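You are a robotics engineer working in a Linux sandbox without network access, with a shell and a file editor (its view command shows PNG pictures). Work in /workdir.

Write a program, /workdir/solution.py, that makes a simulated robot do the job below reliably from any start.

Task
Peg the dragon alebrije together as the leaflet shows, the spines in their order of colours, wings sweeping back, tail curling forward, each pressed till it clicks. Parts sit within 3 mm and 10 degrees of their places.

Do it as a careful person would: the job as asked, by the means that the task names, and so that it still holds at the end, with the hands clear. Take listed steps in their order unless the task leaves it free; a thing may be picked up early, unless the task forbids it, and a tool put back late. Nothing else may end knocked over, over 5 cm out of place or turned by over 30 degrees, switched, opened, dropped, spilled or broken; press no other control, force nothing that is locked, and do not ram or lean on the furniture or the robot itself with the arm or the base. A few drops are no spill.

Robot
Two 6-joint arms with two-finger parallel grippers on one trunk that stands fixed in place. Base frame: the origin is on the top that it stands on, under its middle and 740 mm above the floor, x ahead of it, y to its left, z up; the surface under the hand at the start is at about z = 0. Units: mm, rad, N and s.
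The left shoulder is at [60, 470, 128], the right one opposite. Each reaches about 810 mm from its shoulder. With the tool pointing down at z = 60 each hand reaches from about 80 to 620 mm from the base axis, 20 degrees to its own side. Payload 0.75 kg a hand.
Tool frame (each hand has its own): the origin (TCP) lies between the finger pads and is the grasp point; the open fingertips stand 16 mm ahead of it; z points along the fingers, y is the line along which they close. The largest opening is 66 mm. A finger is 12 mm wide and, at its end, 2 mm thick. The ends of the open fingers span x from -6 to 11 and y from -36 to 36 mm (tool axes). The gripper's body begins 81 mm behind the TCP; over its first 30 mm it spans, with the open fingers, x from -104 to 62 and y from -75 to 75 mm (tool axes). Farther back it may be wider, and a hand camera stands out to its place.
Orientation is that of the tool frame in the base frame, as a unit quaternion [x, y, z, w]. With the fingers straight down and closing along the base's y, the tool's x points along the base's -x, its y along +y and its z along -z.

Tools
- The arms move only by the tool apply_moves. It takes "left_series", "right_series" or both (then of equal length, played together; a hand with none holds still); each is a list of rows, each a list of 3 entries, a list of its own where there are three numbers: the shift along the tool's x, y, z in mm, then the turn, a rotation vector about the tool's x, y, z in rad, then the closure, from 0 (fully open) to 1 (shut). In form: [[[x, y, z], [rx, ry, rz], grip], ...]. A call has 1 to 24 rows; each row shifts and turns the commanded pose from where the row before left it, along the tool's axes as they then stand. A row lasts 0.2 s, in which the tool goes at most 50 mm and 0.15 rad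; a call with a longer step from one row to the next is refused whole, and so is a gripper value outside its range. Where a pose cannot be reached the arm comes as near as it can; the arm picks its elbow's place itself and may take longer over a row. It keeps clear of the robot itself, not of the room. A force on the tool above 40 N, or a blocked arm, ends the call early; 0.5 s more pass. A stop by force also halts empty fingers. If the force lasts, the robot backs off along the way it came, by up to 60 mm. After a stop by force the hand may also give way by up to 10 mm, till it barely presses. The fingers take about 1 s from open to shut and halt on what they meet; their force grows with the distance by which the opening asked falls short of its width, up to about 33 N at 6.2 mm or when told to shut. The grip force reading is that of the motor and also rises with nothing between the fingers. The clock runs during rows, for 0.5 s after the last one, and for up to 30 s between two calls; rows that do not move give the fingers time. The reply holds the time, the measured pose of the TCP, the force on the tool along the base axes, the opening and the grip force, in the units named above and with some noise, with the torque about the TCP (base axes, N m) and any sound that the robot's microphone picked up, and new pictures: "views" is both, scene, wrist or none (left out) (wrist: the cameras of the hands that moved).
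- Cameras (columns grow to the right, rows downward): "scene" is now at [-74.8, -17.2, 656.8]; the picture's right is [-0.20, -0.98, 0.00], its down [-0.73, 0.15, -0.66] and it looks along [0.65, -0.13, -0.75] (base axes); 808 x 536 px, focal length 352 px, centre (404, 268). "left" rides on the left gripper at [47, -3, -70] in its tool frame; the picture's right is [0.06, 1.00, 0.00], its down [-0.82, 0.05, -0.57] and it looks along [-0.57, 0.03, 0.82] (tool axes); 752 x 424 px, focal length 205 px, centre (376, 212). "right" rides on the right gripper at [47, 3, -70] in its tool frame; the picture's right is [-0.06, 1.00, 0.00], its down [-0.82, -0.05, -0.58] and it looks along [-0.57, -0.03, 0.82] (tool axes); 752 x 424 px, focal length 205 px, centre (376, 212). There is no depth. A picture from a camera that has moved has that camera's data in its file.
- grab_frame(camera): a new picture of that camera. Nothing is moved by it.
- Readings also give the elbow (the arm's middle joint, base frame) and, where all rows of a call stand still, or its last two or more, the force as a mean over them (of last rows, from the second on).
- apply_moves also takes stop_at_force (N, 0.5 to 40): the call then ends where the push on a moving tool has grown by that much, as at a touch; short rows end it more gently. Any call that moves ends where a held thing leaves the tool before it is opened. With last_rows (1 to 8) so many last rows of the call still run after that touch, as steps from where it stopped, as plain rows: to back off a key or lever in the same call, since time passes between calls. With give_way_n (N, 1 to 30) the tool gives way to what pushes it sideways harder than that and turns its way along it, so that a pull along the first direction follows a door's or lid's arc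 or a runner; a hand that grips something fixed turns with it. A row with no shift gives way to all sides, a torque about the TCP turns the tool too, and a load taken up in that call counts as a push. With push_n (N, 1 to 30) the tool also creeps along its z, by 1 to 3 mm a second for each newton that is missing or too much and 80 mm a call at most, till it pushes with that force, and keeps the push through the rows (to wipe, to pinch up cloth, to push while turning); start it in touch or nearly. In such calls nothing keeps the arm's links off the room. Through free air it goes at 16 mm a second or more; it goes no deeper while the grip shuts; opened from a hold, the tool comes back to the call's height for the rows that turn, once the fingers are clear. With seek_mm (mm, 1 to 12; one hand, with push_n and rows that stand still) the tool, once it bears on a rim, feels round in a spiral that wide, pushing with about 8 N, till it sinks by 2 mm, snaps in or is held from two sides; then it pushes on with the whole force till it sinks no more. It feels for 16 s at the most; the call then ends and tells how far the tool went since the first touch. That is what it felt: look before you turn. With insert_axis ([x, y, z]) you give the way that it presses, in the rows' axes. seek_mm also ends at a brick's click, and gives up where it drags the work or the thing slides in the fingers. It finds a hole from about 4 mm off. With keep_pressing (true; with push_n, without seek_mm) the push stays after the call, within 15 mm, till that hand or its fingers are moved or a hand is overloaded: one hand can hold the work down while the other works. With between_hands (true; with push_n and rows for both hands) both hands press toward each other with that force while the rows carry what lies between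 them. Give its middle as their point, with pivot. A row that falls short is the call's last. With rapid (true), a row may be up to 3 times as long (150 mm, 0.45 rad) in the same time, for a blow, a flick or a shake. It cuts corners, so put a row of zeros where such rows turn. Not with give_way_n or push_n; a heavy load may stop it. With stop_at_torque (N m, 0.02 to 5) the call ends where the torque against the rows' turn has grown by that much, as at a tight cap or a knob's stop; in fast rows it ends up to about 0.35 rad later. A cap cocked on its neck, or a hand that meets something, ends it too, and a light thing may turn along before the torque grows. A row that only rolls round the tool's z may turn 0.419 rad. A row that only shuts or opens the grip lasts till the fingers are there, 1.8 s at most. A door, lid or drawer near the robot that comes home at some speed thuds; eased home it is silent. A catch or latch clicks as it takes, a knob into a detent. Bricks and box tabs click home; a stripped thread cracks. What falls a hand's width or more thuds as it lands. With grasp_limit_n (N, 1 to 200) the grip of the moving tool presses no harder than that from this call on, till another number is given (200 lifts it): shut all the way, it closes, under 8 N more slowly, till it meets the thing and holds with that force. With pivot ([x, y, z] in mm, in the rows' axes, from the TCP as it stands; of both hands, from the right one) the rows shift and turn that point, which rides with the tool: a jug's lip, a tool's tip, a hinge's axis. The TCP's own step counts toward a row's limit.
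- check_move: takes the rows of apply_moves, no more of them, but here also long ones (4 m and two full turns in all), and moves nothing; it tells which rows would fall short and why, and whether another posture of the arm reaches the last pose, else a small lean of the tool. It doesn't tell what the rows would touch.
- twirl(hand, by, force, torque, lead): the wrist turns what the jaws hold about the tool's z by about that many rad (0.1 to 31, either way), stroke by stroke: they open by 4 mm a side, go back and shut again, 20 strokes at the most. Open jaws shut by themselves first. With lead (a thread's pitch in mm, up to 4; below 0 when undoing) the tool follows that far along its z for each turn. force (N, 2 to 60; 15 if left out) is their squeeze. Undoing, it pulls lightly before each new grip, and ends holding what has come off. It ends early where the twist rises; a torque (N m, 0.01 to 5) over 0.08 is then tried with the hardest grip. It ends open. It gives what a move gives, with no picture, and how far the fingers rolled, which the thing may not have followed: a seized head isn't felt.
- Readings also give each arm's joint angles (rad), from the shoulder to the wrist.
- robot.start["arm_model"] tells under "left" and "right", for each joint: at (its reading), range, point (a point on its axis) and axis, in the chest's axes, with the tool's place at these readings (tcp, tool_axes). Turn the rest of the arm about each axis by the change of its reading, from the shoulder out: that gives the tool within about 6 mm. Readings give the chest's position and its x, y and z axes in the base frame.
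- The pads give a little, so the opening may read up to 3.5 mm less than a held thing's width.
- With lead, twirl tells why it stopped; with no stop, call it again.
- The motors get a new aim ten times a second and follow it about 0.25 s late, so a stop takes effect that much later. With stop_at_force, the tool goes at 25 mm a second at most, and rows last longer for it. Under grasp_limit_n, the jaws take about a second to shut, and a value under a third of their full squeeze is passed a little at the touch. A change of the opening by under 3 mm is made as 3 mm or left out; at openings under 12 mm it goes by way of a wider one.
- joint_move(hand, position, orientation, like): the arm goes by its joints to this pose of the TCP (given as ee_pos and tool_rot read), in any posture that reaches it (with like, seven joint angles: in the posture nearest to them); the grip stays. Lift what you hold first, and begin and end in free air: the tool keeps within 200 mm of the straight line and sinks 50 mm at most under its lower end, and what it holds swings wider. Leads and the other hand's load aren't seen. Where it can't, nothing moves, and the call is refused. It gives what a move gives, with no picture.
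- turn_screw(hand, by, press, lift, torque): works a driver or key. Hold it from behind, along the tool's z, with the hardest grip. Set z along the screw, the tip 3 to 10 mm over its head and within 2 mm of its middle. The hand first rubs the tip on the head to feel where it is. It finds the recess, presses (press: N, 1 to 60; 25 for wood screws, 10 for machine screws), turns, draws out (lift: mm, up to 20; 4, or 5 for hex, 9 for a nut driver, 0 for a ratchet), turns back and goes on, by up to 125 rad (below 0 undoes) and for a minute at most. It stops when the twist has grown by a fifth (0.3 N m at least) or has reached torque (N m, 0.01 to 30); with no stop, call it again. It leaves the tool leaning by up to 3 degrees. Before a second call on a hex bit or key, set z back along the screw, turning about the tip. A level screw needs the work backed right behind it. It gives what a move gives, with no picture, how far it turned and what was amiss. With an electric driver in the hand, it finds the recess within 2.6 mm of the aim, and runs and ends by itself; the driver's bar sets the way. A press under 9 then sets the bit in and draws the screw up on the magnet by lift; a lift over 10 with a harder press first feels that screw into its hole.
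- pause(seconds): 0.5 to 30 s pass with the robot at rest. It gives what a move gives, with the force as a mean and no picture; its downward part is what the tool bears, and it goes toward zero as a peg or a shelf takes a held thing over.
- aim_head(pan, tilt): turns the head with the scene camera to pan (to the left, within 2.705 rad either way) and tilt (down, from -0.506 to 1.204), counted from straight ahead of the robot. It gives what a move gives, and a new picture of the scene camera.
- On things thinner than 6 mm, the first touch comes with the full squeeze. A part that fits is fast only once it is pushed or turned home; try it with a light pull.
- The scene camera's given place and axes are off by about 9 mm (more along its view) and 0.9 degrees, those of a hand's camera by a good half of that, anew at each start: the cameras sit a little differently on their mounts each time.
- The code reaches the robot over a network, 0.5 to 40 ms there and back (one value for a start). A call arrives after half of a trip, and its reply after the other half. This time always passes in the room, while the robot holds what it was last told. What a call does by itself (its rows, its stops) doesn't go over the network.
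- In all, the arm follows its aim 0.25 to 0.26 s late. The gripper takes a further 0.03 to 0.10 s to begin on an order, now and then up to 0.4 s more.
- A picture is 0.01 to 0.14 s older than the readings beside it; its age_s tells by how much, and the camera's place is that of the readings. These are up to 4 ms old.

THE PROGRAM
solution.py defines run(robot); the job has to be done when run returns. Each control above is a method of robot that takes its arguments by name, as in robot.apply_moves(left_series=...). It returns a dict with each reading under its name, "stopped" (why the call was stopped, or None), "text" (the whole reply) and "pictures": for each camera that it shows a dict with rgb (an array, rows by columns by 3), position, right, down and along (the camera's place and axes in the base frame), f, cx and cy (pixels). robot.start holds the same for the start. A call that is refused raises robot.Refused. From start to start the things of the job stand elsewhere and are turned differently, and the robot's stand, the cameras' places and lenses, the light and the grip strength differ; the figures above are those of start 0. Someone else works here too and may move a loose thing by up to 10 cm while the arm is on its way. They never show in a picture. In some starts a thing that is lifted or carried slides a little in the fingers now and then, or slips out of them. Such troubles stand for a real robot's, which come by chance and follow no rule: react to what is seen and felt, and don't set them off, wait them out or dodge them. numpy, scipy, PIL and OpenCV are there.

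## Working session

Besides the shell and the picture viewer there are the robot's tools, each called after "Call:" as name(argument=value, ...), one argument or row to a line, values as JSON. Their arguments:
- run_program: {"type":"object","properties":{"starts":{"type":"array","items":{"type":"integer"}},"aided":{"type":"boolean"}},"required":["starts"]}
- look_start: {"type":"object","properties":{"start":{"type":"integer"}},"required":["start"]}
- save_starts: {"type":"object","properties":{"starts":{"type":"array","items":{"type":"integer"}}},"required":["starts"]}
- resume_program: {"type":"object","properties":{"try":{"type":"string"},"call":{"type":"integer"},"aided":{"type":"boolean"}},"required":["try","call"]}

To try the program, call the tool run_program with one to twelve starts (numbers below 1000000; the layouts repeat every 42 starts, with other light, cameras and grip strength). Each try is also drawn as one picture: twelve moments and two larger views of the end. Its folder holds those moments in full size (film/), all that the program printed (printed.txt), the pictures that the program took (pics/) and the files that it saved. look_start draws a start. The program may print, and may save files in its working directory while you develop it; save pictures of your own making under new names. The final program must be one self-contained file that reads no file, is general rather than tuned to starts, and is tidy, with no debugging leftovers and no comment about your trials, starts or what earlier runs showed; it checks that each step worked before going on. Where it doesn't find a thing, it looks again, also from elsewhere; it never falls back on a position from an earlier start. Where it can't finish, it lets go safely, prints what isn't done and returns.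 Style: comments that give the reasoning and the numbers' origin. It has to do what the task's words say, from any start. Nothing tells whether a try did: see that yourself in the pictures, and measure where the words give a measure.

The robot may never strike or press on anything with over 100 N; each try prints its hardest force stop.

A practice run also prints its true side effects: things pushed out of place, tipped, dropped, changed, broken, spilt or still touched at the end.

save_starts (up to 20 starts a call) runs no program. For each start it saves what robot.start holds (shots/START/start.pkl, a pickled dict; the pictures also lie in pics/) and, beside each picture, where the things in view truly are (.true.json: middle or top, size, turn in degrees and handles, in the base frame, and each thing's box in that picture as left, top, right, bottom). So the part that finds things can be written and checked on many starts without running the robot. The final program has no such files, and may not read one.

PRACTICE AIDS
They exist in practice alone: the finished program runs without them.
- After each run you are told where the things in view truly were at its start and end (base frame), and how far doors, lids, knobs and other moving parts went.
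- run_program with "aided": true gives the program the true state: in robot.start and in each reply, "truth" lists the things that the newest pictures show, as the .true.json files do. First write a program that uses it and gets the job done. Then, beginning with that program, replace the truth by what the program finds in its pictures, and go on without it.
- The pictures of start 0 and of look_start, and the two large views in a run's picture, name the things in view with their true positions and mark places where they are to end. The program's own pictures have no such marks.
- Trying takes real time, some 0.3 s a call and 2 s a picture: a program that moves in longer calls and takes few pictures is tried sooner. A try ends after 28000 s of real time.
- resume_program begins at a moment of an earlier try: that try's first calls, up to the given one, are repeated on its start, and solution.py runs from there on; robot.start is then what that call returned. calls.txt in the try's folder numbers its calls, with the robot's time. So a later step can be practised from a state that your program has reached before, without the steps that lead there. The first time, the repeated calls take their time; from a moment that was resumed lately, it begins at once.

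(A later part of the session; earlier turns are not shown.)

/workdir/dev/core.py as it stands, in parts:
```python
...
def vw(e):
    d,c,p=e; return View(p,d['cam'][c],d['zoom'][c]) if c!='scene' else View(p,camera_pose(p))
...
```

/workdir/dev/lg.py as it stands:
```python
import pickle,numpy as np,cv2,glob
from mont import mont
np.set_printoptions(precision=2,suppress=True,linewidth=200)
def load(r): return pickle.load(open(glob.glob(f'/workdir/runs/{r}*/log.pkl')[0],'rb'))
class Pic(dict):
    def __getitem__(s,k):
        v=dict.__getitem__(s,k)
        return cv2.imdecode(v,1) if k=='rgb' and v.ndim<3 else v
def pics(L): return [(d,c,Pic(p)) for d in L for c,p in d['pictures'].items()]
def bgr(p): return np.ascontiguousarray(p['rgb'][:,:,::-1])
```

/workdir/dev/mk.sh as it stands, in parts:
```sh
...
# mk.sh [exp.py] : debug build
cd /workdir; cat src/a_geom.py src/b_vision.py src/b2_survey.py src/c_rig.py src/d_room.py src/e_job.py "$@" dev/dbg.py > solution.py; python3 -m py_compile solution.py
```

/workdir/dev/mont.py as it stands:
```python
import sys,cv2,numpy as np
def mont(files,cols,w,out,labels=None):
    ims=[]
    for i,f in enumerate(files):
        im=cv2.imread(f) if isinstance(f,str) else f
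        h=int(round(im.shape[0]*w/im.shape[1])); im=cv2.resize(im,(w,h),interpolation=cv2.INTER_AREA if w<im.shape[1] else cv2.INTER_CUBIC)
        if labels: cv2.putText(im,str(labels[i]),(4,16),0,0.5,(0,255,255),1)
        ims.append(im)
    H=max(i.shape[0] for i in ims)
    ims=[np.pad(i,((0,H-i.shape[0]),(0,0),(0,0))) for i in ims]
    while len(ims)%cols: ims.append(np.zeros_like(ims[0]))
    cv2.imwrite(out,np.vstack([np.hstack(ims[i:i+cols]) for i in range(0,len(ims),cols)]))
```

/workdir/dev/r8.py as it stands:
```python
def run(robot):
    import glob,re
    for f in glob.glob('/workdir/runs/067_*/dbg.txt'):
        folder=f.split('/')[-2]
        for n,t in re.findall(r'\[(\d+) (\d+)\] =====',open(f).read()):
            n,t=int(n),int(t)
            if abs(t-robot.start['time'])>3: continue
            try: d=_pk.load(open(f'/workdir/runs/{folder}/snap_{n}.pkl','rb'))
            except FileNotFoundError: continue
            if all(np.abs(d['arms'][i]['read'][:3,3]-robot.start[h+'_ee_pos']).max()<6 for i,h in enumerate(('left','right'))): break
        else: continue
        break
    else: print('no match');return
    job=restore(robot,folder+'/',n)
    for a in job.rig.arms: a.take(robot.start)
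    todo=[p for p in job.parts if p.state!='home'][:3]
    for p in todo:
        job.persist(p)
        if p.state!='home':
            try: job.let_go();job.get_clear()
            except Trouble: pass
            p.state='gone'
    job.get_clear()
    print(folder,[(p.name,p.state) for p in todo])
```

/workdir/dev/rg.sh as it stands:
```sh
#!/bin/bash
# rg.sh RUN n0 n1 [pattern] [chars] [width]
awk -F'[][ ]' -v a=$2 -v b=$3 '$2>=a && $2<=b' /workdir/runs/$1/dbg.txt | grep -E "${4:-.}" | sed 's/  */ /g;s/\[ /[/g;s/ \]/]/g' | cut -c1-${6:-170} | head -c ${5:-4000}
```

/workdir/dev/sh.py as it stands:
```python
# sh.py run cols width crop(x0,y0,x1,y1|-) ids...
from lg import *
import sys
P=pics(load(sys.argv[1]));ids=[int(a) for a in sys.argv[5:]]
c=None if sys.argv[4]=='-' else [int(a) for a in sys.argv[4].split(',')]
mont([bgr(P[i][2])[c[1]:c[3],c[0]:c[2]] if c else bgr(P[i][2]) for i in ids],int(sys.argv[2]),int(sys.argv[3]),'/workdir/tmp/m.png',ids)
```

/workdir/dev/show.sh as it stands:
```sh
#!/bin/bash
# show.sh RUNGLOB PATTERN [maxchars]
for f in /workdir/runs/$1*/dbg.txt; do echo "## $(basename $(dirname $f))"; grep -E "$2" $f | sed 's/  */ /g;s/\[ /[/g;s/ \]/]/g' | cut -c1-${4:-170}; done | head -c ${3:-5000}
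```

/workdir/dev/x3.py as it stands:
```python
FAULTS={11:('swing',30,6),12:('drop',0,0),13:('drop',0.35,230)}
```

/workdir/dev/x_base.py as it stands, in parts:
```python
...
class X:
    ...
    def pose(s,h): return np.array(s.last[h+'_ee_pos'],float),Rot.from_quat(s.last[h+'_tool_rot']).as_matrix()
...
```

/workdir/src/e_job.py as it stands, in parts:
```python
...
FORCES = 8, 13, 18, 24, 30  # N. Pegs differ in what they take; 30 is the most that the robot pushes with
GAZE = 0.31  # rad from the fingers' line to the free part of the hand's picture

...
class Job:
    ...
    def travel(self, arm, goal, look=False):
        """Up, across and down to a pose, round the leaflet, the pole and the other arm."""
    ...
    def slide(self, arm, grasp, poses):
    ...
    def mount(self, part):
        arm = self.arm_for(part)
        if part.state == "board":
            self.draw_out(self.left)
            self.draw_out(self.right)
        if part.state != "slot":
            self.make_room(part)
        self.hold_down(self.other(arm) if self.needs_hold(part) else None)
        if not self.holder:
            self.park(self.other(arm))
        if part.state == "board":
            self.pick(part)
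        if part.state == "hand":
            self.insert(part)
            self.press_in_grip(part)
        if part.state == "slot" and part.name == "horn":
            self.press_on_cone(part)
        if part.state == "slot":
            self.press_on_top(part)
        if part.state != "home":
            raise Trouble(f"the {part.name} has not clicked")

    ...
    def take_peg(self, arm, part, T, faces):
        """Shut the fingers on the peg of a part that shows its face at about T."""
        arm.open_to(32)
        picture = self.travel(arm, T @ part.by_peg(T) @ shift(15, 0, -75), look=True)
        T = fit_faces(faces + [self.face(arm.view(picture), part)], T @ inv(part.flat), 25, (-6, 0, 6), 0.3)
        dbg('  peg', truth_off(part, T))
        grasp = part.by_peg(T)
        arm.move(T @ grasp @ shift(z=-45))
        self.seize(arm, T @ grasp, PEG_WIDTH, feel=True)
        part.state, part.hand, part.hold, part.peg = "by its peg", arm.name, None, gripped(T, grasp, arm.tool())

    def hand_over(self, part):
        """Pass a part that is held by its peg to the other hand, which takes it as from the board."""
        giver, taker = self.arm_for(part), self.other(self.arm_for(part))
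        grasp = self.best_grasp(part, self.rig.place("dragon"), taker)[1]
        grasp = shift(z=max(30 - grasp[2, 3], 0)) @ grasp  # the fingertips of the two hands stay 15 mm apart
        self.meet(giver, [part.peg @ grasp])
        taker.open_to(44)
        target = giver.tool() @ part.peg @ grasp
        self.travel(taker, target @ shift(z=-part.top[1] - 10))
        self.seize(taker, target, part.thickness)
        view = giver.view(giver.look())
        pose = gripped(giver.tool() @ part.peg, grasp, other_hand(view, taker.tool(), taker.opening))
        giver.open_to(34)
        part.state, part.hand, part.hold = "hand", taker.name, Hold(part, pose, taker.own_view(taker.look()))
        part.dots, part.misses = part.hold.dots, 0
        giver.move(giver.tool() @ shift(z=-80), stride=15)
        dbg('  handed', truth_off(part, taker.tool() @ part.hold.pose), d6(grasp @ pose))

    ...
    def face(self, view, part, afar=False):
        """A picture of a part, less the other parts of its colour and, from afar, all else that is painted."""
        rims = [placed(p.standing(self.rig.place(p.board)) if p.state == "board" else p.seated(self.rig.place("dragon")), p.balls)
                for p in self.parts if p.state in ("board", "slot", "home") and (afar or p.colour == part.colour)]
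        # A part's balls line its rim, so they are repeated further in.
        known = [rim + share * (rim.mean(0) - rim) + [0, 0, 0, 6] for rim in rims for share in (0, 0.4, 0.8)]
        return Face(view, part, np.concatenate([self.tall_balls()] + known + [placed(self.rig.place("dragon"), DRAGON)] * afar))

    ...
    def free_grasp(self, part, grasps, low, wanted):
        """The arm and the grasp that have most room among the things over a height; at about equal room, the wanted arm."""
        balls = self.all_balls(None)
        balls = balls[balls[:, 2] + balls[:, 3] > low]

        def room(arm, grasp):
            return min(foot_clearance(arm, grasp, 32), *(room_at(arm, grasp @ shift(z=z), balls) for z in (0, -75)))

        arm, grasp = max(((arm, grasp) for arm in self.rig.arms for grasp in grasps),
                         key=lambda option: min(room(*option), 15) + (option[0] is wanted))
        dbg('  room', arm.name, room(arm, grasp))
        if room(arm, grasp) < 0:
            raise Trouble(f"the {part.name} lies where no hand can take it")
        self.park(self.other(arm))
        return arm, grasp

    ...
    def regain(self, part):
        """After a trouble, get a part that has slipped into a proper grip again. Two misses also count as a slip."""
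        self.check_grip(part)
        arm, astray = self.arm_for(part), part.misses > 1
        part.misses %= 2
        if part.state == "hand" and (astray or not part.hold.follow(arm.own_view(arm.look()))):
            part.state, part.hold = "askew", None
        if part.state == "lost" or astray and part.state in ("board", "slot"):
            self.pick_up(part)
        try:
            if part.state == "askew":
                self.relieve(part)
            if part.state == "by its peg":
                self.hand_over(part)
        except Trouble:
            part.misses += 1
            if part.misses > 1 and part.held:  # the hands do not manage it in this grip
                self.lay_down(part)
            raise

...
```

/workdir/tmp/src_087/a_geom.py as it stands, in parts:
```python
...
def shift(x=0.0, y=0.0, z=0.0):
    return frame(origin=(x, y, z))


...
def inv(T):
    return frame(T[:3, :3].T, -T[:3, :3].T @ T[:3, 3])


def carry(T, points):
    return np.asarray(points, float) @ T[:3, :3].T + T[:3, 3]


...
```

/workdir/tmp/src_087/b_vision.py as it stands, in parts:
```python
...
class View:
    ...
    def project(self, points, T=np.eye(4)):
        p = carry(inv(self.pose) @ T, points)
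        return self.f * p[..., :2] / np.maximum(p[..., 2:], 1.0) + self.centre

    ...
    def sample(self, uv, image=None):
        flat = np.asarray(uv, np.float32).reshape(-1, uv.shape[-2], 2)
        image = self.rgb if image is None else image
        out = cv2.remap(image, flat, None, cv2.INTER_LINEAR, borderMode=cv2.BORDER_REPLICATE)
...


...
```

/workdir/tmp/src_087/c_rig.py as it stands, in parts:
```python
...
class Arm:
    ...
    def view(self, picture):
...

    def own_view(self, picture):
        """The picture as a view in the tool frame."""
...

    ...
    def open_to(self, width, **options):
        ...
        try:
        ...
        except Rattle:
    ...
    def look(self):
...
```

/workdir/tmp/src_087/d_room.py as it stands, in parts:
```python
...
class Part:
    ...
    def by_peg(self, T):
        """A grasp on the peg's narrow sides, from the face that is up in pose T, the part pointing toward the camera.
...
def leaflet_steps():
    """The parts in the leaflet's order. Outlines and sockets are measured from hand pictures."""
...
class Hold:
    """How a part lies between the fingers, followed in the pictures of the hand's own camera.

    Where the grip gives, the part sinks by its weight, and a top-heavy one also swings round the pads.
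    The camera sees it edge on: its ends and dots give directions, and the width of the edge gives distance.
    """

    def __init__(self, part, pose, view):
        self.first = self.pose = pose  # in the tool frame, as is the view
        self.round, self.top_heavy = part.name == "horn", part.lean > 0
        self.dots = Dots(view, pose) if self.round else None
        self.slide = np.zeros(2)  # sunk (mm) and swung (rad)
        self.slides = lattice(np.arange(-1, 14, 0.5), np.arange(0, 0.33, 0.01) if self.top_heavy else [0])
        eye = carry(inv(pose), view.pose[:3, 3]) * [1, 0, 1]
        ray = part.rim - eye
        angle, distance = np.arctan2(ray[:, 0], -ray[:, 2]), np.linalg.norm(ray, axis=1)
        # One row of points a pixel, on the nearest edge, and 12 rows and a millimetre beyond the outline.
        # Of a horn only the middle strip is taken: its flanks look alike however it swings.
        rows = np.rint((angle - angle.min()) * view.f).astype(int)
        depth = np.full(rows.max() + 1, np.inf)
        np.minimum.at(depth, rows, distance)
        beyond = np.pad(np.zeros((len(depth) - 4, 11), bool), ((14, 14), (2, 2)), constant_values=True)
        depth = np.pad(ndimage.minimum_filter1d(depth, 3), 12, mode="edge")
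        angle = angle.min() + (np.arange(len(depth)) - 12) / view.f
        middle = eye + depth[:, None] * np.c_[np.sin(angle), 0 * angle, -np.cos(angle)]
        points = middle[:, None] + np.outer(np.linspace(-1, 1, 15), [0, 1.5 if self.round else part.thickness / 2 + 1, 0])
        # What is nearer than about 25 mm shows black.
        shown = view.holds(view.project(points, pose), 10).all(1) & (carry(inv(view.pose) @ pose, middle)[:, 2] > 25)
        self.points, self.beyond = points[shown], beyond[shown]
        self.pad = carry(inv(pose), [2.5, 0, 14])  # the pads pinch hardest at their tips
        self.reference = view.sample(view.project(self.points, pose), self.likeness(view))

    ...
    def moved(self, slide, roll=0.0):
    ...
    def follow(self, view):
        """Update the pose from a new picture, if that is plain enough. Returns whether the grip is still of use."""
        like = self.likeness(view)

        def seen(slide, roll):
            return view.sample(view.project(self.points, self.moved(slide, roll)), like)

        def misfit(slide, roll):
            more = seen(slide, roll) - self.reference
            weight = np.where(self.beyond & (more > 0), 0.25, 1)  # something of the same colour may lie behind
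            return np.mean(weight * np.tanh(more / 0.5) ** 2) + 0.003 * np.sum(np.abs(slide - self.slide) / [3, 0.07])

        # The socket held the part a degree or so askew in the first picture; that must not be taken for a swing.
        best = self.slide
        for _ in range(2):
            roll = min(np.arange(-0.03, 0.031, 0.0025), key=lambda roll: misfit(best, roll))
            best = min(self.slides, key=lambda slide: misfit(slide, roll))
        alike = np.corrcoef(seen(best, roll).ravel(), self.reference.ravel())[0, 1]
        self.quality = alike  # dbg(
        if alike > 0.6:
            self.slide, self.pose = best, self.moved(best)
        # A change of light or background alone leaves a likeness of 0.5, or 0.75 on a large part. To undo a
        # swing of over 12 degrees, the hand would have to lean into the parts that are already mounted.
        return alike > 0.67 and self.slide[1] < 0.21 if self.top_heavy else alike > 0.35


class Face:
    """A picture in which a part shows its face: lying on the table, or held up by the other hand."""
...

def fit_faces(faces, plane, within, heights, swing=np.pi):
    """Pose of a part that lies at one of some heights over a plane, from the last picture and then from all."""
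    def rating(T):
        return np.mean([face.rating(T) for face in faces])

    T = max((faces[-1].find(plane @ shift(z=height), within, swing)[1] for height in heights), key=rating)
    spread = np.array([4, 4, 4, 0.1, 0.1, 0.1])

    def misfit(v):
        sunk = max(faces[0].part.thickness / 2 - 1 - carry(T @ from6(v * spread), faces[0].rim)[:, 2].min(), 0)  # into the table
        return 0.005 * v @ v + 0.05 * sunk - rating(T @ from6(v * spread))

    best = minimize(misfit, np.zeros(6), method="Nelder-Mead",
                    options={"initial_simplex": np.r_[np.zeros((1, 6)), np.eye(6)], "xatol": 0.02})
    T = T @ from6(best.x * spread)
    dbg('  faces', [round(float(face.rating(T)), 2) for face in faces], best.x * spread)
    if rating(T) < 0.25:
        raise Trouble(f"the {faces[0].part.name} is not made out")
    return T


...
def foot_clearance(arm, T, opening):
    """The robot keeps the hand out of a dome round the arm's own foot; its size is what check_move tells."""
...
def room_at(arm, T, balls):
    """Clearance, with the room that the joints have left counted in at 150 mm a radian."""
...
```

```bash
cd /workdir; dev/rg.sh 089_start1047 705 900 'held|TROUBLE|handed|examined|PIC|INJECT|after' 3800 130
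```

```text
[710 1191] PIC 69 left
[712 1193] PIC 70 right
[713 1194] handed c[333. -48. 311.] off[-1.1 3.6 -6.6] tilt 45/45 yaw -16/-16.0 [2.17 -0. 1.14 -0. -0.54 0.]
[716 1206] PIC 71 right
[716 1206] held 0.64 [7. 0.] [0. -7. 0.] 5.9
[716 1206] TROUBLE the wing has shifted in the fingers
[718 1211] PIC 72 scene
[719 1212] PIC 73 right
[721 1220] PIC 74 left
[721 1220] examined c[166. -59. 278.] off[-0.2 5.9 -5.] tilt 51/43 yaw 163/164.0 [1.53 -3.44 37.73 171.93 4.01 8.22]
[725 1231] PIC 75 left
[753 1265] PIC 76 left
[755 1267] PIC 77 right
[756 1269] handed c[301. 2. 300.] off[-1.8 -2.3 -1.8] tilt 47/47 yaw -162/-163.0 [0.37 -0. 2.12 0. 0.11 -0.]
[758 1277] PIC 78 right
[758 1277] held 0.93 [-1. 0.57] [-0.36 1. 0.57] 5.9
[760 1280] PIC 79 right
[760 1280] held 0.92 [-1. 0.57] [-0.36 1. 0.57] 5.9
[779 1303] PIC 80 right
[781 1306] PIC 81 right
[784 1308] PIC 82 right
[788 1312] PIC 83 right
[788 1312] held 0.96 [0.5 0.57] [-0.37 -0.5 0.57] 5.9
[789 1315] INJECT ('drop', 0.35, 230)
[792 1319] PIC 84 right
[792 1319] after 0.0 [('orange wing', [335.0, -481.0, 10.0], -164.0, 76), ('orange wing', [198.0, -66.0, 125.0], 140.0, 0)]
[794 1326] PIC 85 right
[794 1326] TROUBLE the wing has slipped out
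[796 1332] PIC 86 scene
[797 1336] PIC 87 right
[799 1342] PIC 88 right
[800 1346] PIC 89 right
[802 1354] PIC 90 right
[831 1390] PIC 91 right
[833 1393] PIC 92 left
[834 1395] handed c[249. -13. 311.] off[-0.3 -3.7 2.9] tilt 48/47 yaw 167/167.0 [-0.89 0. 1.42 0. -0.58 0.]
[836 1403] PIC 93 left
[836 1403] held 0.62 [0. 0.] [-0. -0. 0.] 5.9
[836 1403] TROUBLE the wing has shifted in the fingers
[839 1412] PIC 94 scene
[840 1414] PIC 95 left
[842 1422] PIC 96 left
[842 1422] held 0.61 [0. 0.] [-0. -0. 0.] 5.9
[842 1422] TROUBLE the wing has shifted in the fingers
[845 1431] PIC 97 scene
[846 1432] PIC 98 left
[848 1440] PIC 99 left
[848 1440] held 0.62 [0. 4.01] [-2.56 0.12 4.01] 5.9
[848 1440] TROUBLE the wing has shifted in the fingers
[851 1450] PIC 100 scene
[852 1451] PIC 101 left
[854 1459] PIC 102 right
[864 1473] PIC 103 right
[867 1488] PIC 104 left
[867 1488] held 0.61 [0.5 4.58] [-2.92 -0.35 4.58] 5.9
[867 1488] TROUBLE the wing has shifted in the fingers
[870 1497] PIC 105 scene
[871 1498] PIC 106 left
[873 1506] PIC 107 left
[873 1506] held 0.55 [0.5 4.58] [-2.92 -0.35 4.58] 5.9
[873 1506] TROUBLE the wing has shifted in the fingers
[876 1515] PIC 108 scene
[877 1516] PIC 109 left
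[879 1524] PIC 110 left
[879 1524] held 0.59 [1. 8.59] [-5.46 -0.53 8.59] 5.9
[879 1524] TROUBLE the wing has shifted in the fingers
[882 1533] PIC 111 scene
[883 1534] PIC 112 left
[885 1542] PIC 113 left
[885 1542] held 0.59 [1. 8.59] [-5.46 -0.53 8.59] 5.9
[885 1542] TROUBLE the wing has shifted in the fingers
```

```bash
cd /workdir/dev && python sh.py 089_start1047 3 500 - 70 71 73 92 93 95
```

```text
(no output)
```

View /workdir/tmp/m.png

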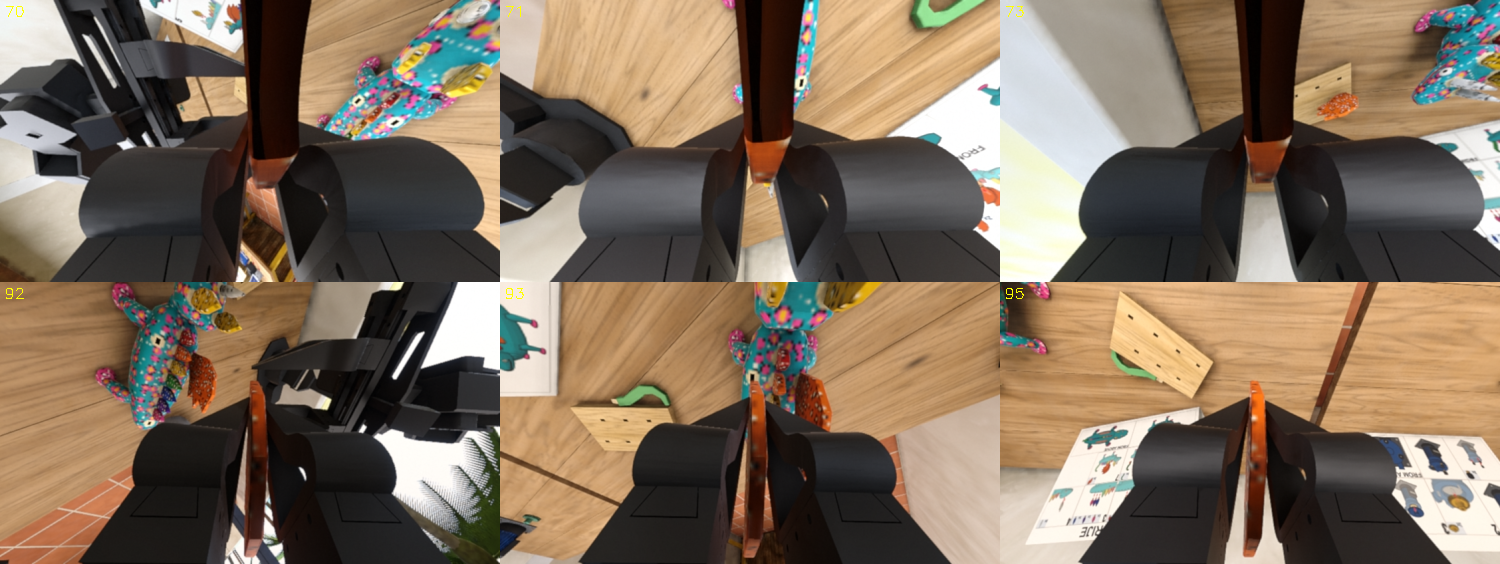

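```bash
cd /workdir && dev/rg.sh 088_start1046 470 560 'PIC|faces' 900 60; dev/rg.sh 089_start1047 500 596 'PIC|faces' 900 60; cat dev/core.py | head -40; cat dev/f2.py
```

```text
[470 721] PIC 6 scene
[471 722] PIC 7 right
[474 734] PIC 8 left
[474 734] faces [0.5] [0.66 -4.16 0.65 0.11 0.02 0.11]
[480 752] PIC 9 left
[480 752] faces [0.51] [-0.53 -0.67 0.4 0.06 0.01 0.01]
[501 780] PIC 10 scene
[504 792] PIC 11 left
[504 792] faces [0.52] [-0.73 -4.47 0.51 0.09 0.03 0.13]
[510 811] PIC 12 left
[510 811] faces [0.52] [0.28 -2.81 0.56 0.08 0.02 0.01]
[550 883] PIC 13 scene
[551 887] PIC 14 left
[553 893] PIC 15 left
[554 897] PIC 16 left
[554 897] faces [0.41, 0.46, 0.52] [0.97 -0.98 -0.22 -0. -0.
[556 904] PIC 17 left
[556 904] faces [0.41, 0.45, 0.53, 0.44] [1.45 5.99 1.92 0. 
[501 731] PIC 8 scene
[502 732] PIC 9 right
[504 741] PIC 10 left
[504 741] faces [0.46] [-0.04 -6.47 0.08 0.14 0.02 0.06]
[509 756] PIC 11 left
[509 756] faces [0.54] [0.08 -0.2 0.43 0.07 -0.01 0.02]
[544 808] PIC 12 scene
[564 854] PIC 13 scene
[566 862] PIC 14 left
[567 866] PIC 15 left
[570 876] PIC 16 right
[572 878] PIC 17 right
[575 881] PIC 18 right
[578 887] PIC 19 scene
[580 892] PIC 20 right
[582 894] PIC 21 right
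[585 898] PIC 22 right
[588 904] PIC 23 scene
[589 906] PIC 24 right
[590 910] PIC 25 right
[592 917] PIC 26 left
[594 923] PIC 27 left
[595 927] PIC 28 left
[595 927] faces [0.41, 0.4, 0.44] [-0.42 -0.98 0.42 0. -0. 0
import glob
for _f in sorted(glob.glob('/workdir/src/[a-z]*_*.py'),key=lambda f:f.replace('_','0')): exec(compile(open(_f).read(),_f,'exec'))
import pickle,time
from mont import mont
from lg import load,pics,bgr
def readpose(d,h): return frame(Rotation.from_quat(d[h+'_tool_rot']).as_matrix(),d[h+'_ee_pos'])
def d6(T): v=to6(T); v[3:]=np.degrees(v[3:]); return v
def vw(e):
    d,c,p=e; return View(p,d['cam'][c],d['zoom'][c]) if c!='scene' else View(p,camera_pose(p))
class Canvas:
    def __init__(s,v,k=2): s.k=k;s.v=v;s.im=cv2.resize(np.ascontiguousarray(v.rgb[...,::-1]).astype(np.uint8),None,fx=k,fy=k,interpolation=cv2.INTER_CUBIC)
    def px(s,uv): return np.rint(((np.array(uv)+.5)*s.k-.5)*16).astype(np.int32)
    def poly(s,X,T=np.eye(4),col=(0,0,255),closed=True): cv2.polylines(s.im,[s.px(s.v.project(np.array(X,float),T))],closed,col,1,cv2.LINE_AA,4);return s
    def dots(s,uv,col=(0,255,0),r=1):
        for p in s.px(uv): cv2.circle(s.im,(int(p[0]),int(p[1])),r*16,col,-1,cv2.LINE_AA,4)
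        return s
    def crop(s,x0,y0,x1,y1): return s.im[y0*s.k:y1*s.k,x0*s.k:x1*s.k]
from core import *
import core,sys
def dbg(*a): print(*a)
core.dbg=dbg
L=load(sys.argv[1]);P=pics(L);ims=[]
for i in map(int,sys.argv[2:]):
    d,c,p=P[i];o='left' if c=='right' else 'right';v=vw(P[i]);T0=d['tool'][o];w=d[o+'_grip_width']
    T=other_hand(v,T0,w);cv=Canvas(v,4)
    for X,col in((T0,(255,0,0)),(T,(0,255,0))):
        cv.poly((np.array([[14,7.9,-10],[7.1,1.7,15.8],[-2.6,1.7,15.8],[-9.5,7.9,-10]])+[0,w/2,0])*[1,np.sign(carry(inv(T),v.pose[:3,3])[1]),1],X,col,False)
    u=v.project(T[:3,3]).astype(int);x0=max(u[0]-90,0);y0=max(u[1]-80,0);ims.append(cv.crop(x0,y0,x0+180,y0+150))
mont(ims,3,500,'/workdir/tmp/m.png',sys.argv[2:])
```

```bash
cd /workdir/dev && cat > f3.py <<'E'
from core import *
import core,sys
def dbg(*a): pass
core.dbg=dbg
part=leaflet_steps()[11];ims=[]
for run,ids,c in (('088_start1046',(14,15,16,17),(411,459)),('089_start1047',(26,27,28),(342,180))):
    P=pics(load(run));faces=[Face(vw(P[i]),part,np.zeros((0,4))) for i in ids]
    T=fit_faces(faces[:3],shift(*c),40,[6,12])
    for f in faces[-2:]:
        k=5;x,z=np.meshgrid(np.arange(-25,55,1/k),np.arange(120,-25,-1/k))
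        side=np.sign(carry(inv(T),f.view.pose[:3,3])[1])
        im=np.ascontiguousarray(f.view.sample(f.view.project(np.stack([x,0*x+6*side,z],-1),T))[...,::-1]).astype(np.uint8)
        px=lambda p:np.rint(np.c_[(p[:,0]+25)*k,(120-p[:,2])*k]).astype(np.int32)
        for a in range(-20,55,10): cv2.line(im,((a+25)*k,0),((a+25)*k,8 if a else 999),(255,255,255),1)
        for a in range(-20,120,10): cv2.line(im,(0,(120-a)*k),(8 if a else 999,(120-a)*k),(255,255,255),1)
        cv2.polylines(im,[px(part.rim[::10])],True,(0,0,255),1);ims.append(im)
cv2.imwrite('/workdir/tmp/m.png',np.hstack(ims))
E
python f3.py
```

```text
(no output)
```

View /workdir/tmp/m.png

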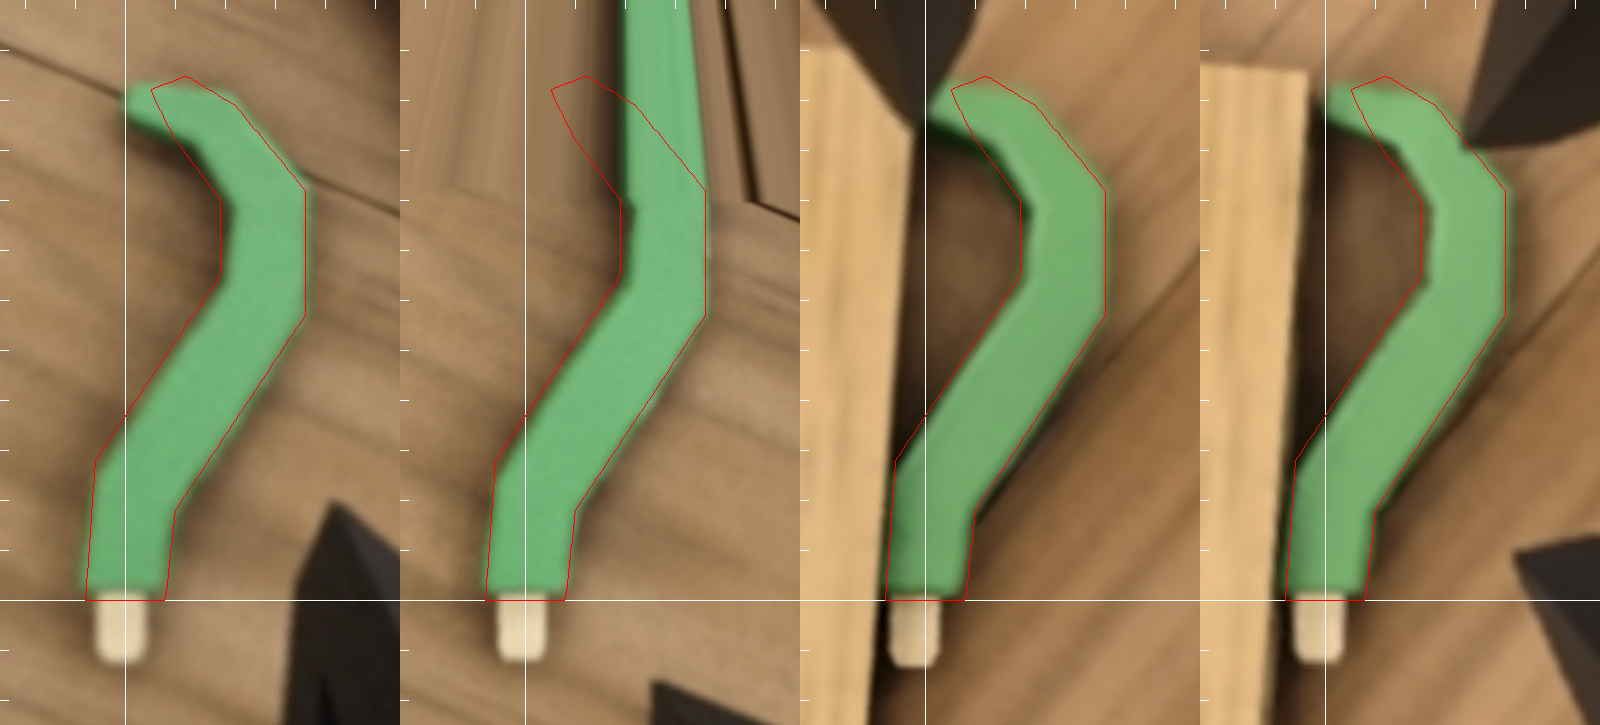

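```bash
cd /workdir && python - <<'E'
def sub(f,a,b):
    s=open(f).read(); assert s.count(a)==1,(a,s.count(a)); open(f,'w').write(s.replace(a,b))
d='src/d_room.py';e='src/e_job.py'
sub(d,'''        self.round, self.top_heavy = part.name == "horn", part.lean > 0
''','''        self.round, top_heavy = part.name == "horn", part.lean > 0
        # A change of light or background alone leaves a likeness of 0.5, or 0.75 on a large part. The grip is given
        # up below the second figure; for a part that may swing far, that is set high until it gives a false alarm.
        self.plain, self.least = (0.67, 0.67) if top_heavy else (0.6, self.FAINT)
''')
sub(d,"if self.top_heavy else [0])","if top_heavy else [0])")
sub(d,'''    The camera sees it edge on: its ends and dots give directions, and the width of the edge gives distance.
    """
''','''    The camera sees it edge on: its ends and dots give directions, and the width of the edge gives distance.
    """
    FAINT = 0.35  # a likeness that a part in place never falls to
''')
sub(d,'''        if alike > 0.6:
            self.slide, self.pose = best, self.moved(best)
        # A change of light or background alone leaves a likeness of 0.5, or 0.75 on a large part. To undo a
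        # swing of over 12 degrees, the hand would have to lean into the parts that are already mounted.
        return alike > 0.67 and self.slide[1] < 0.21 if self.top_heavy else alike > 0.35
''','''        if alike > self.plain:
            self.slide, self.pose = best, self.moved(best)
        # To undo a swing of over 12 degrees, the hand would have to lean into the parts that are already mounted.
        return alike > self.least and (self.round or self.slide[1] < 0.21)
''')
sub(d,'''def fit_faces(faces, plane, within, heights, swing=np.pi):
    """Pose of a part that lies at one of some heights over a plane, from the last picture and then from all."""
''','''def fit_faces(faces, plane, within, heights, swing=np.pi):
    """Pose of a part that lies at one of some heights over a plane, from the last picture and then from all.

    A single picture tells little of distance and tilt, so with that alone the part is kept close to the plane.
    """
''')
sub(d,'''    spread = np.array([4, 4, 4, 0.1, 0.1, 0.1])
''','''    spread = np.array([4, 4, 4, 0.1, 0.1, 0.1] if len(faces) > 1 else [4, 1, 4, 0.015, 0.1, 0.015])
''')
sub(e,'''        arm.open_to(32)
        picture = self.travel(arm, T @ part.by_peg(T) @ shift(15, 0, -75), look=True)
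        T = fit_faces(faces + [self.face(arm.view(picture), part)], T @ inv(part.flat), 25, (-6, 0, 6), 0.3)
''','''        arm.open_to(FETCHING)
        picture = self.travel(arm, T @ part.by_peg(T) @ shift(15, 0, -75), look=True)
        T = fit_faces(faces + [self.face(arm.view(picture), part)], T @ inv(part.flat), 25, [0], 0.3)
''')
sub(e,'''GAZE = 0.31''','''FETCHING = 26  # the opening for a part that has slipped: 7 mm or more to spare on each side
GAZE = 0.31''')
sub(e,'''            arm.open_to(32)
            self.travel(arm, shift(z=75) @ grasp)
''','''            arm.open_to(FETCHING)
            self.travel(arm, shift(z=75) @ grasp)
''')
sub(e,'''        balls = balls[balls[:, 2] + balls[:, 3] > low]

        def room(arm, grasp):
            return min(foot_clearance(arm, grasp, 32), *(room_at(arm, grasp @ shift(z=z), balls) for z in (0, -75)))
''','''        balls = balls[balls[:, 2] + balls[:, 3] > low] - [0, 0, 0, 5]  # the fingers are thinner than their boxes

        def room(arm, grasp):
            return min(foot_clearance(arm, grasp, FETCHING), *(room_at(arm, grasp @ shift(z=z), balls) for z in (0, -75)))
''')
sub(e,'''        part.dots, part.misses = part.hold.dots, 0
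''','''        part.dots, part.misses = part.hold.dots, 0
        part.hold.least = Hold.FAINT  # light and background of a leaning hand are unlike those at work
''')
sub(e,'''        if part.state == "hand" and (astray or not part.hold.follow(arm.own_view(arm.look()))):
            part.state, part.hold = "askew", None
''','''        if part.state == "hand":
            if part.hold.follow(arm.own_view(arm.look())) and not astray:
                part.hold.least = Hold.FAINT
            else:
                part.state, part.hold = "askew", None
''')
E
grep -n "top_heavy" src/*.py | cut -c1-120; echo "FAULTS={11:('swing',30,6),12:('drop',0,0),13:('swing',25,5)}" > dev/x3.py; bash dev/mk.sh dev/r8.py dev/x3.py dev/inj.py
```

```text
src/d_room.py:108:        self.round, top_heavy = part.name == "horn", part.lean > 0
src/d_room.py:111:        self.plain, self.least = (0.67, 0.67) if top_heavy else (0.6, self.FAINT)
src/d_room.py:114:        self.slides = lattice(np.arange(-1, 14, 0.5), np.arange(0, 0.33, 0.01) if top_heavy else [0])
```

Call:
resume_program(
  try="067_start1047",
  call=462,
  aided=true,
)

```text
start 1047: the program ran to its end; ended at 1249 s after 388 calls; force stops 0; side effects: none; picture: runs/090_start1047/film.png
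truly, at the start (base frame, mm): dragon body middle [241.0, -72.0, 62.0], turned -158.0 degrees; red spine middle [353.0, 280.0, 28.0], turned -126.0 degrees; orange spine middle [290.0, 295.0, 31.0], turned -126.0 degrees; yellow spine middle [294.0, 199.0, 34.0], turned -126.0 degrees; green spine middle [231.0, 214.0, 35.0], turned -126.0 degrees; blue spine middle [319.0, 335.0, 34.0], turned -126.0 degrees; purple spine middle [324.0, 239.0, 31.0], turned -126.0 degrees; pink spine middle [260.0, 254.0, 28.0], turned -126.0 degrees; white horn middle [352.0, -370.0, 34.0], turned -70.0 degrees; yellow ear middle [318.0, -276.0, 39.0], turned -70.0 degrees; orange wing middle [366.0, -293.0, 56.0], turned -70.0 degrees; white horn middle [369.0, -417.0, 34.0], turned -70.0 degrees; yellow ear middle [335.0, -323.0, 39.0], turned -70.0 degrees; orange wing middle [404.0, -279.0, 56.0], turned -70.0 degrees; green tail middle [427.0, -388.0, 63.0], turned -70.0 degrees; wing drying board middle [376.0, -335.0, 9.0], turned -70.0 degrees
truly, at the end (base frame, mm): dragon body middle [228.0, -58.0, 62.0], turned 140.0 degrees; red spine middle [257.0, -82.0, 96.0], turned 140.0 degrees; orange spine middle [238.0, -66.0, 101.0], turned 139.0 degrees; yellow spine middle [219.0, -50.0, 104.0], turned 140.0 degrees; green spine middle [200.0, -35.0, 105.0], turned 140.0 degrees; blue spine middle [182.0, -19.0, 103.0], turned 140.0 degrees; purple spine middle [163.0, -3.0, 99.0], turned 140.0 degrees; pink spine middle [144.0, 13.0, 94.0], turned 140.0 degrees; white horn middle [312.0, -146.0, 137.0], turned 142.0 degrees; yellow ear middle [281.0, -128.0, 145.0], turned 139.0 degrees; orange wing middle [274.0, 52.0, 4.0], turned -137.0 degrees; white horn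 middle [330.0, -126.0, 137.0], turned 144.0 degrees; yellow ear middle [306.0, -98.0, 145.0], turned 140.0 degrees; orange wing middle [197.0, -69.0, 125.0], turned 140.0 degrees; green tail middle [110.0, 42.0, 124.0], turned 139.0 degrees; wing drying board middle [375.0, -332.0, 9.0], turned -70.0 degrees
tail: the tail has shifted in the fingers
wing: the wing has slipped out
wing: the wing has shifted in the fingers
wing: the wing has not clicked
wing: the wing has not clicked
wing: the wing has not clicked
wing: the wing has not clicked
wing: the wing has not clicked
wing: the wing has not clicked
wing: the wing has not clicked
067_start1047 [('tail', 'home'), ('wing', 'home'), ('wing', 'gone')]
```

```bash
cd /workdir; P='INJECT|after|TROUBLE|lies|  room|width|examined|seized|peg|handed|=====|Error'; dev/show.sh 090 "$P" 5000 130
```

```text
## 090_start1047
[462 0] ===== tail board
[497 713] INJECT ('swing', 30, 6)
[501 718] after 10.8 [('green tail', [428.0, -386.0, 63.0], -71.0, 3)]
[507 731] TROUBLE the tail has shifted in the fingers
[507 731] ===== tail hand
[512 746] examined c[212. -57. 273.] off[1. 1.2 -1.] tilt 58/58 yaw 13/13.0 [23.1 -0.6 39.08 -0.43 -149.19 0.6]
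[517 761] peg c[213. -53. 276.] off[4.2 -0.5 0.2] tilt 54/52 yaw 40/37.0
[538 779] seized left 8.1 [0.02 1.64 3.18] [-0.27 -0.92 3.1 0.79 -0.43 -0.33]
[554 802] seized right 11.2 [6.77 8.31 3.25] [0.32 1.78 0.41 -0.1 0.08 -0.12]
[558 806] handed c[232. -40. 312.] off[0.9 0.3 1.8] tilt 48/46 yaw 34/33.0 [-1.37 0. 5.07 0. 0.13 0.]
[613 865] ===== wing board
[627 884] INJECT ('drop', 0, 0)
[630 888] after 0.0 [('orange wing', [366.0, -291.0, 56.0], -70.0, 3), ('orange wing', [410.0, -282.0, 44.0], -72.0, 37)]
[632 897] TROUBLE the wing has slipped out
[632 897] ===== wing lost
[638 918] width [6.64 46.86] [23. 77.]
[638 918] room right 4.332738362699416
[646 931] seized right 5.9 [3.51 1.41 5.96] [-0.51 -0.52 0.48 0.17 0.06 0.18]
[651 944] examined c[231. -58. 271.] off[0.5 -3.3 -4.] tilt 48/48 yaw 142/142.0 [-78.51 0.49 21.19 -170.19 -0.58 -58.07]
[655 955] peg c[229. -48. 276.] off[-1.8 -2.7 -4.3] tilt 56/56 yaw 165/165.0
[668 966] seized left 7.8 [-0.49 3.27 1.16] [-3.05 0.73 3.46 -0.38 -0.29 -0.18]
[679 991] seized right 5.9 [3.51 3.79 0.75] [1.4 0.98 -0.64 -0.21 -0.25 -0.32]
[683 996] handed c[196. -58. 305.] off[-1.7 -0.4 -0.7] tilt 46/46 yaw -150/-151.0 [0.63 -0. 1.14 -0. -0.17 -0.]
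[712 1034] ===== wing board
[721 1045] INJECT ('swing', 25, 5)
[725 1051] after 5.9 [('orange wing', [363.0, -292.0, 56.0], -70.0, 3), ('orange wing', [198.0, -67.0, 125.0], 140.0, 0)]
[729 1054] TROUBLE the wing has shifted in the fingers
[729 1054] ===== wing hand
[763 1106] TROUBLE the wing has not clicked
[763 1106] ===== wing slot
[777 1127] TROUBLE the wing has not clicked
[777 1127] ===== wing slot
[791 1151] TROUBLE the wing has not clicked
[791 1151] ===== wing slot
[807 1174] TROUBLE the wing has not clicked
[807 1174] ===== wing slot
[823 1200] TROUBLE the wing has not clicked
[823 1200] ===== wing slot
[835 1220] TROUBLE the wing has not clicked
[835 1220] ===== wing slot
[849 1245] TROUBLE the wing has not clicked
```

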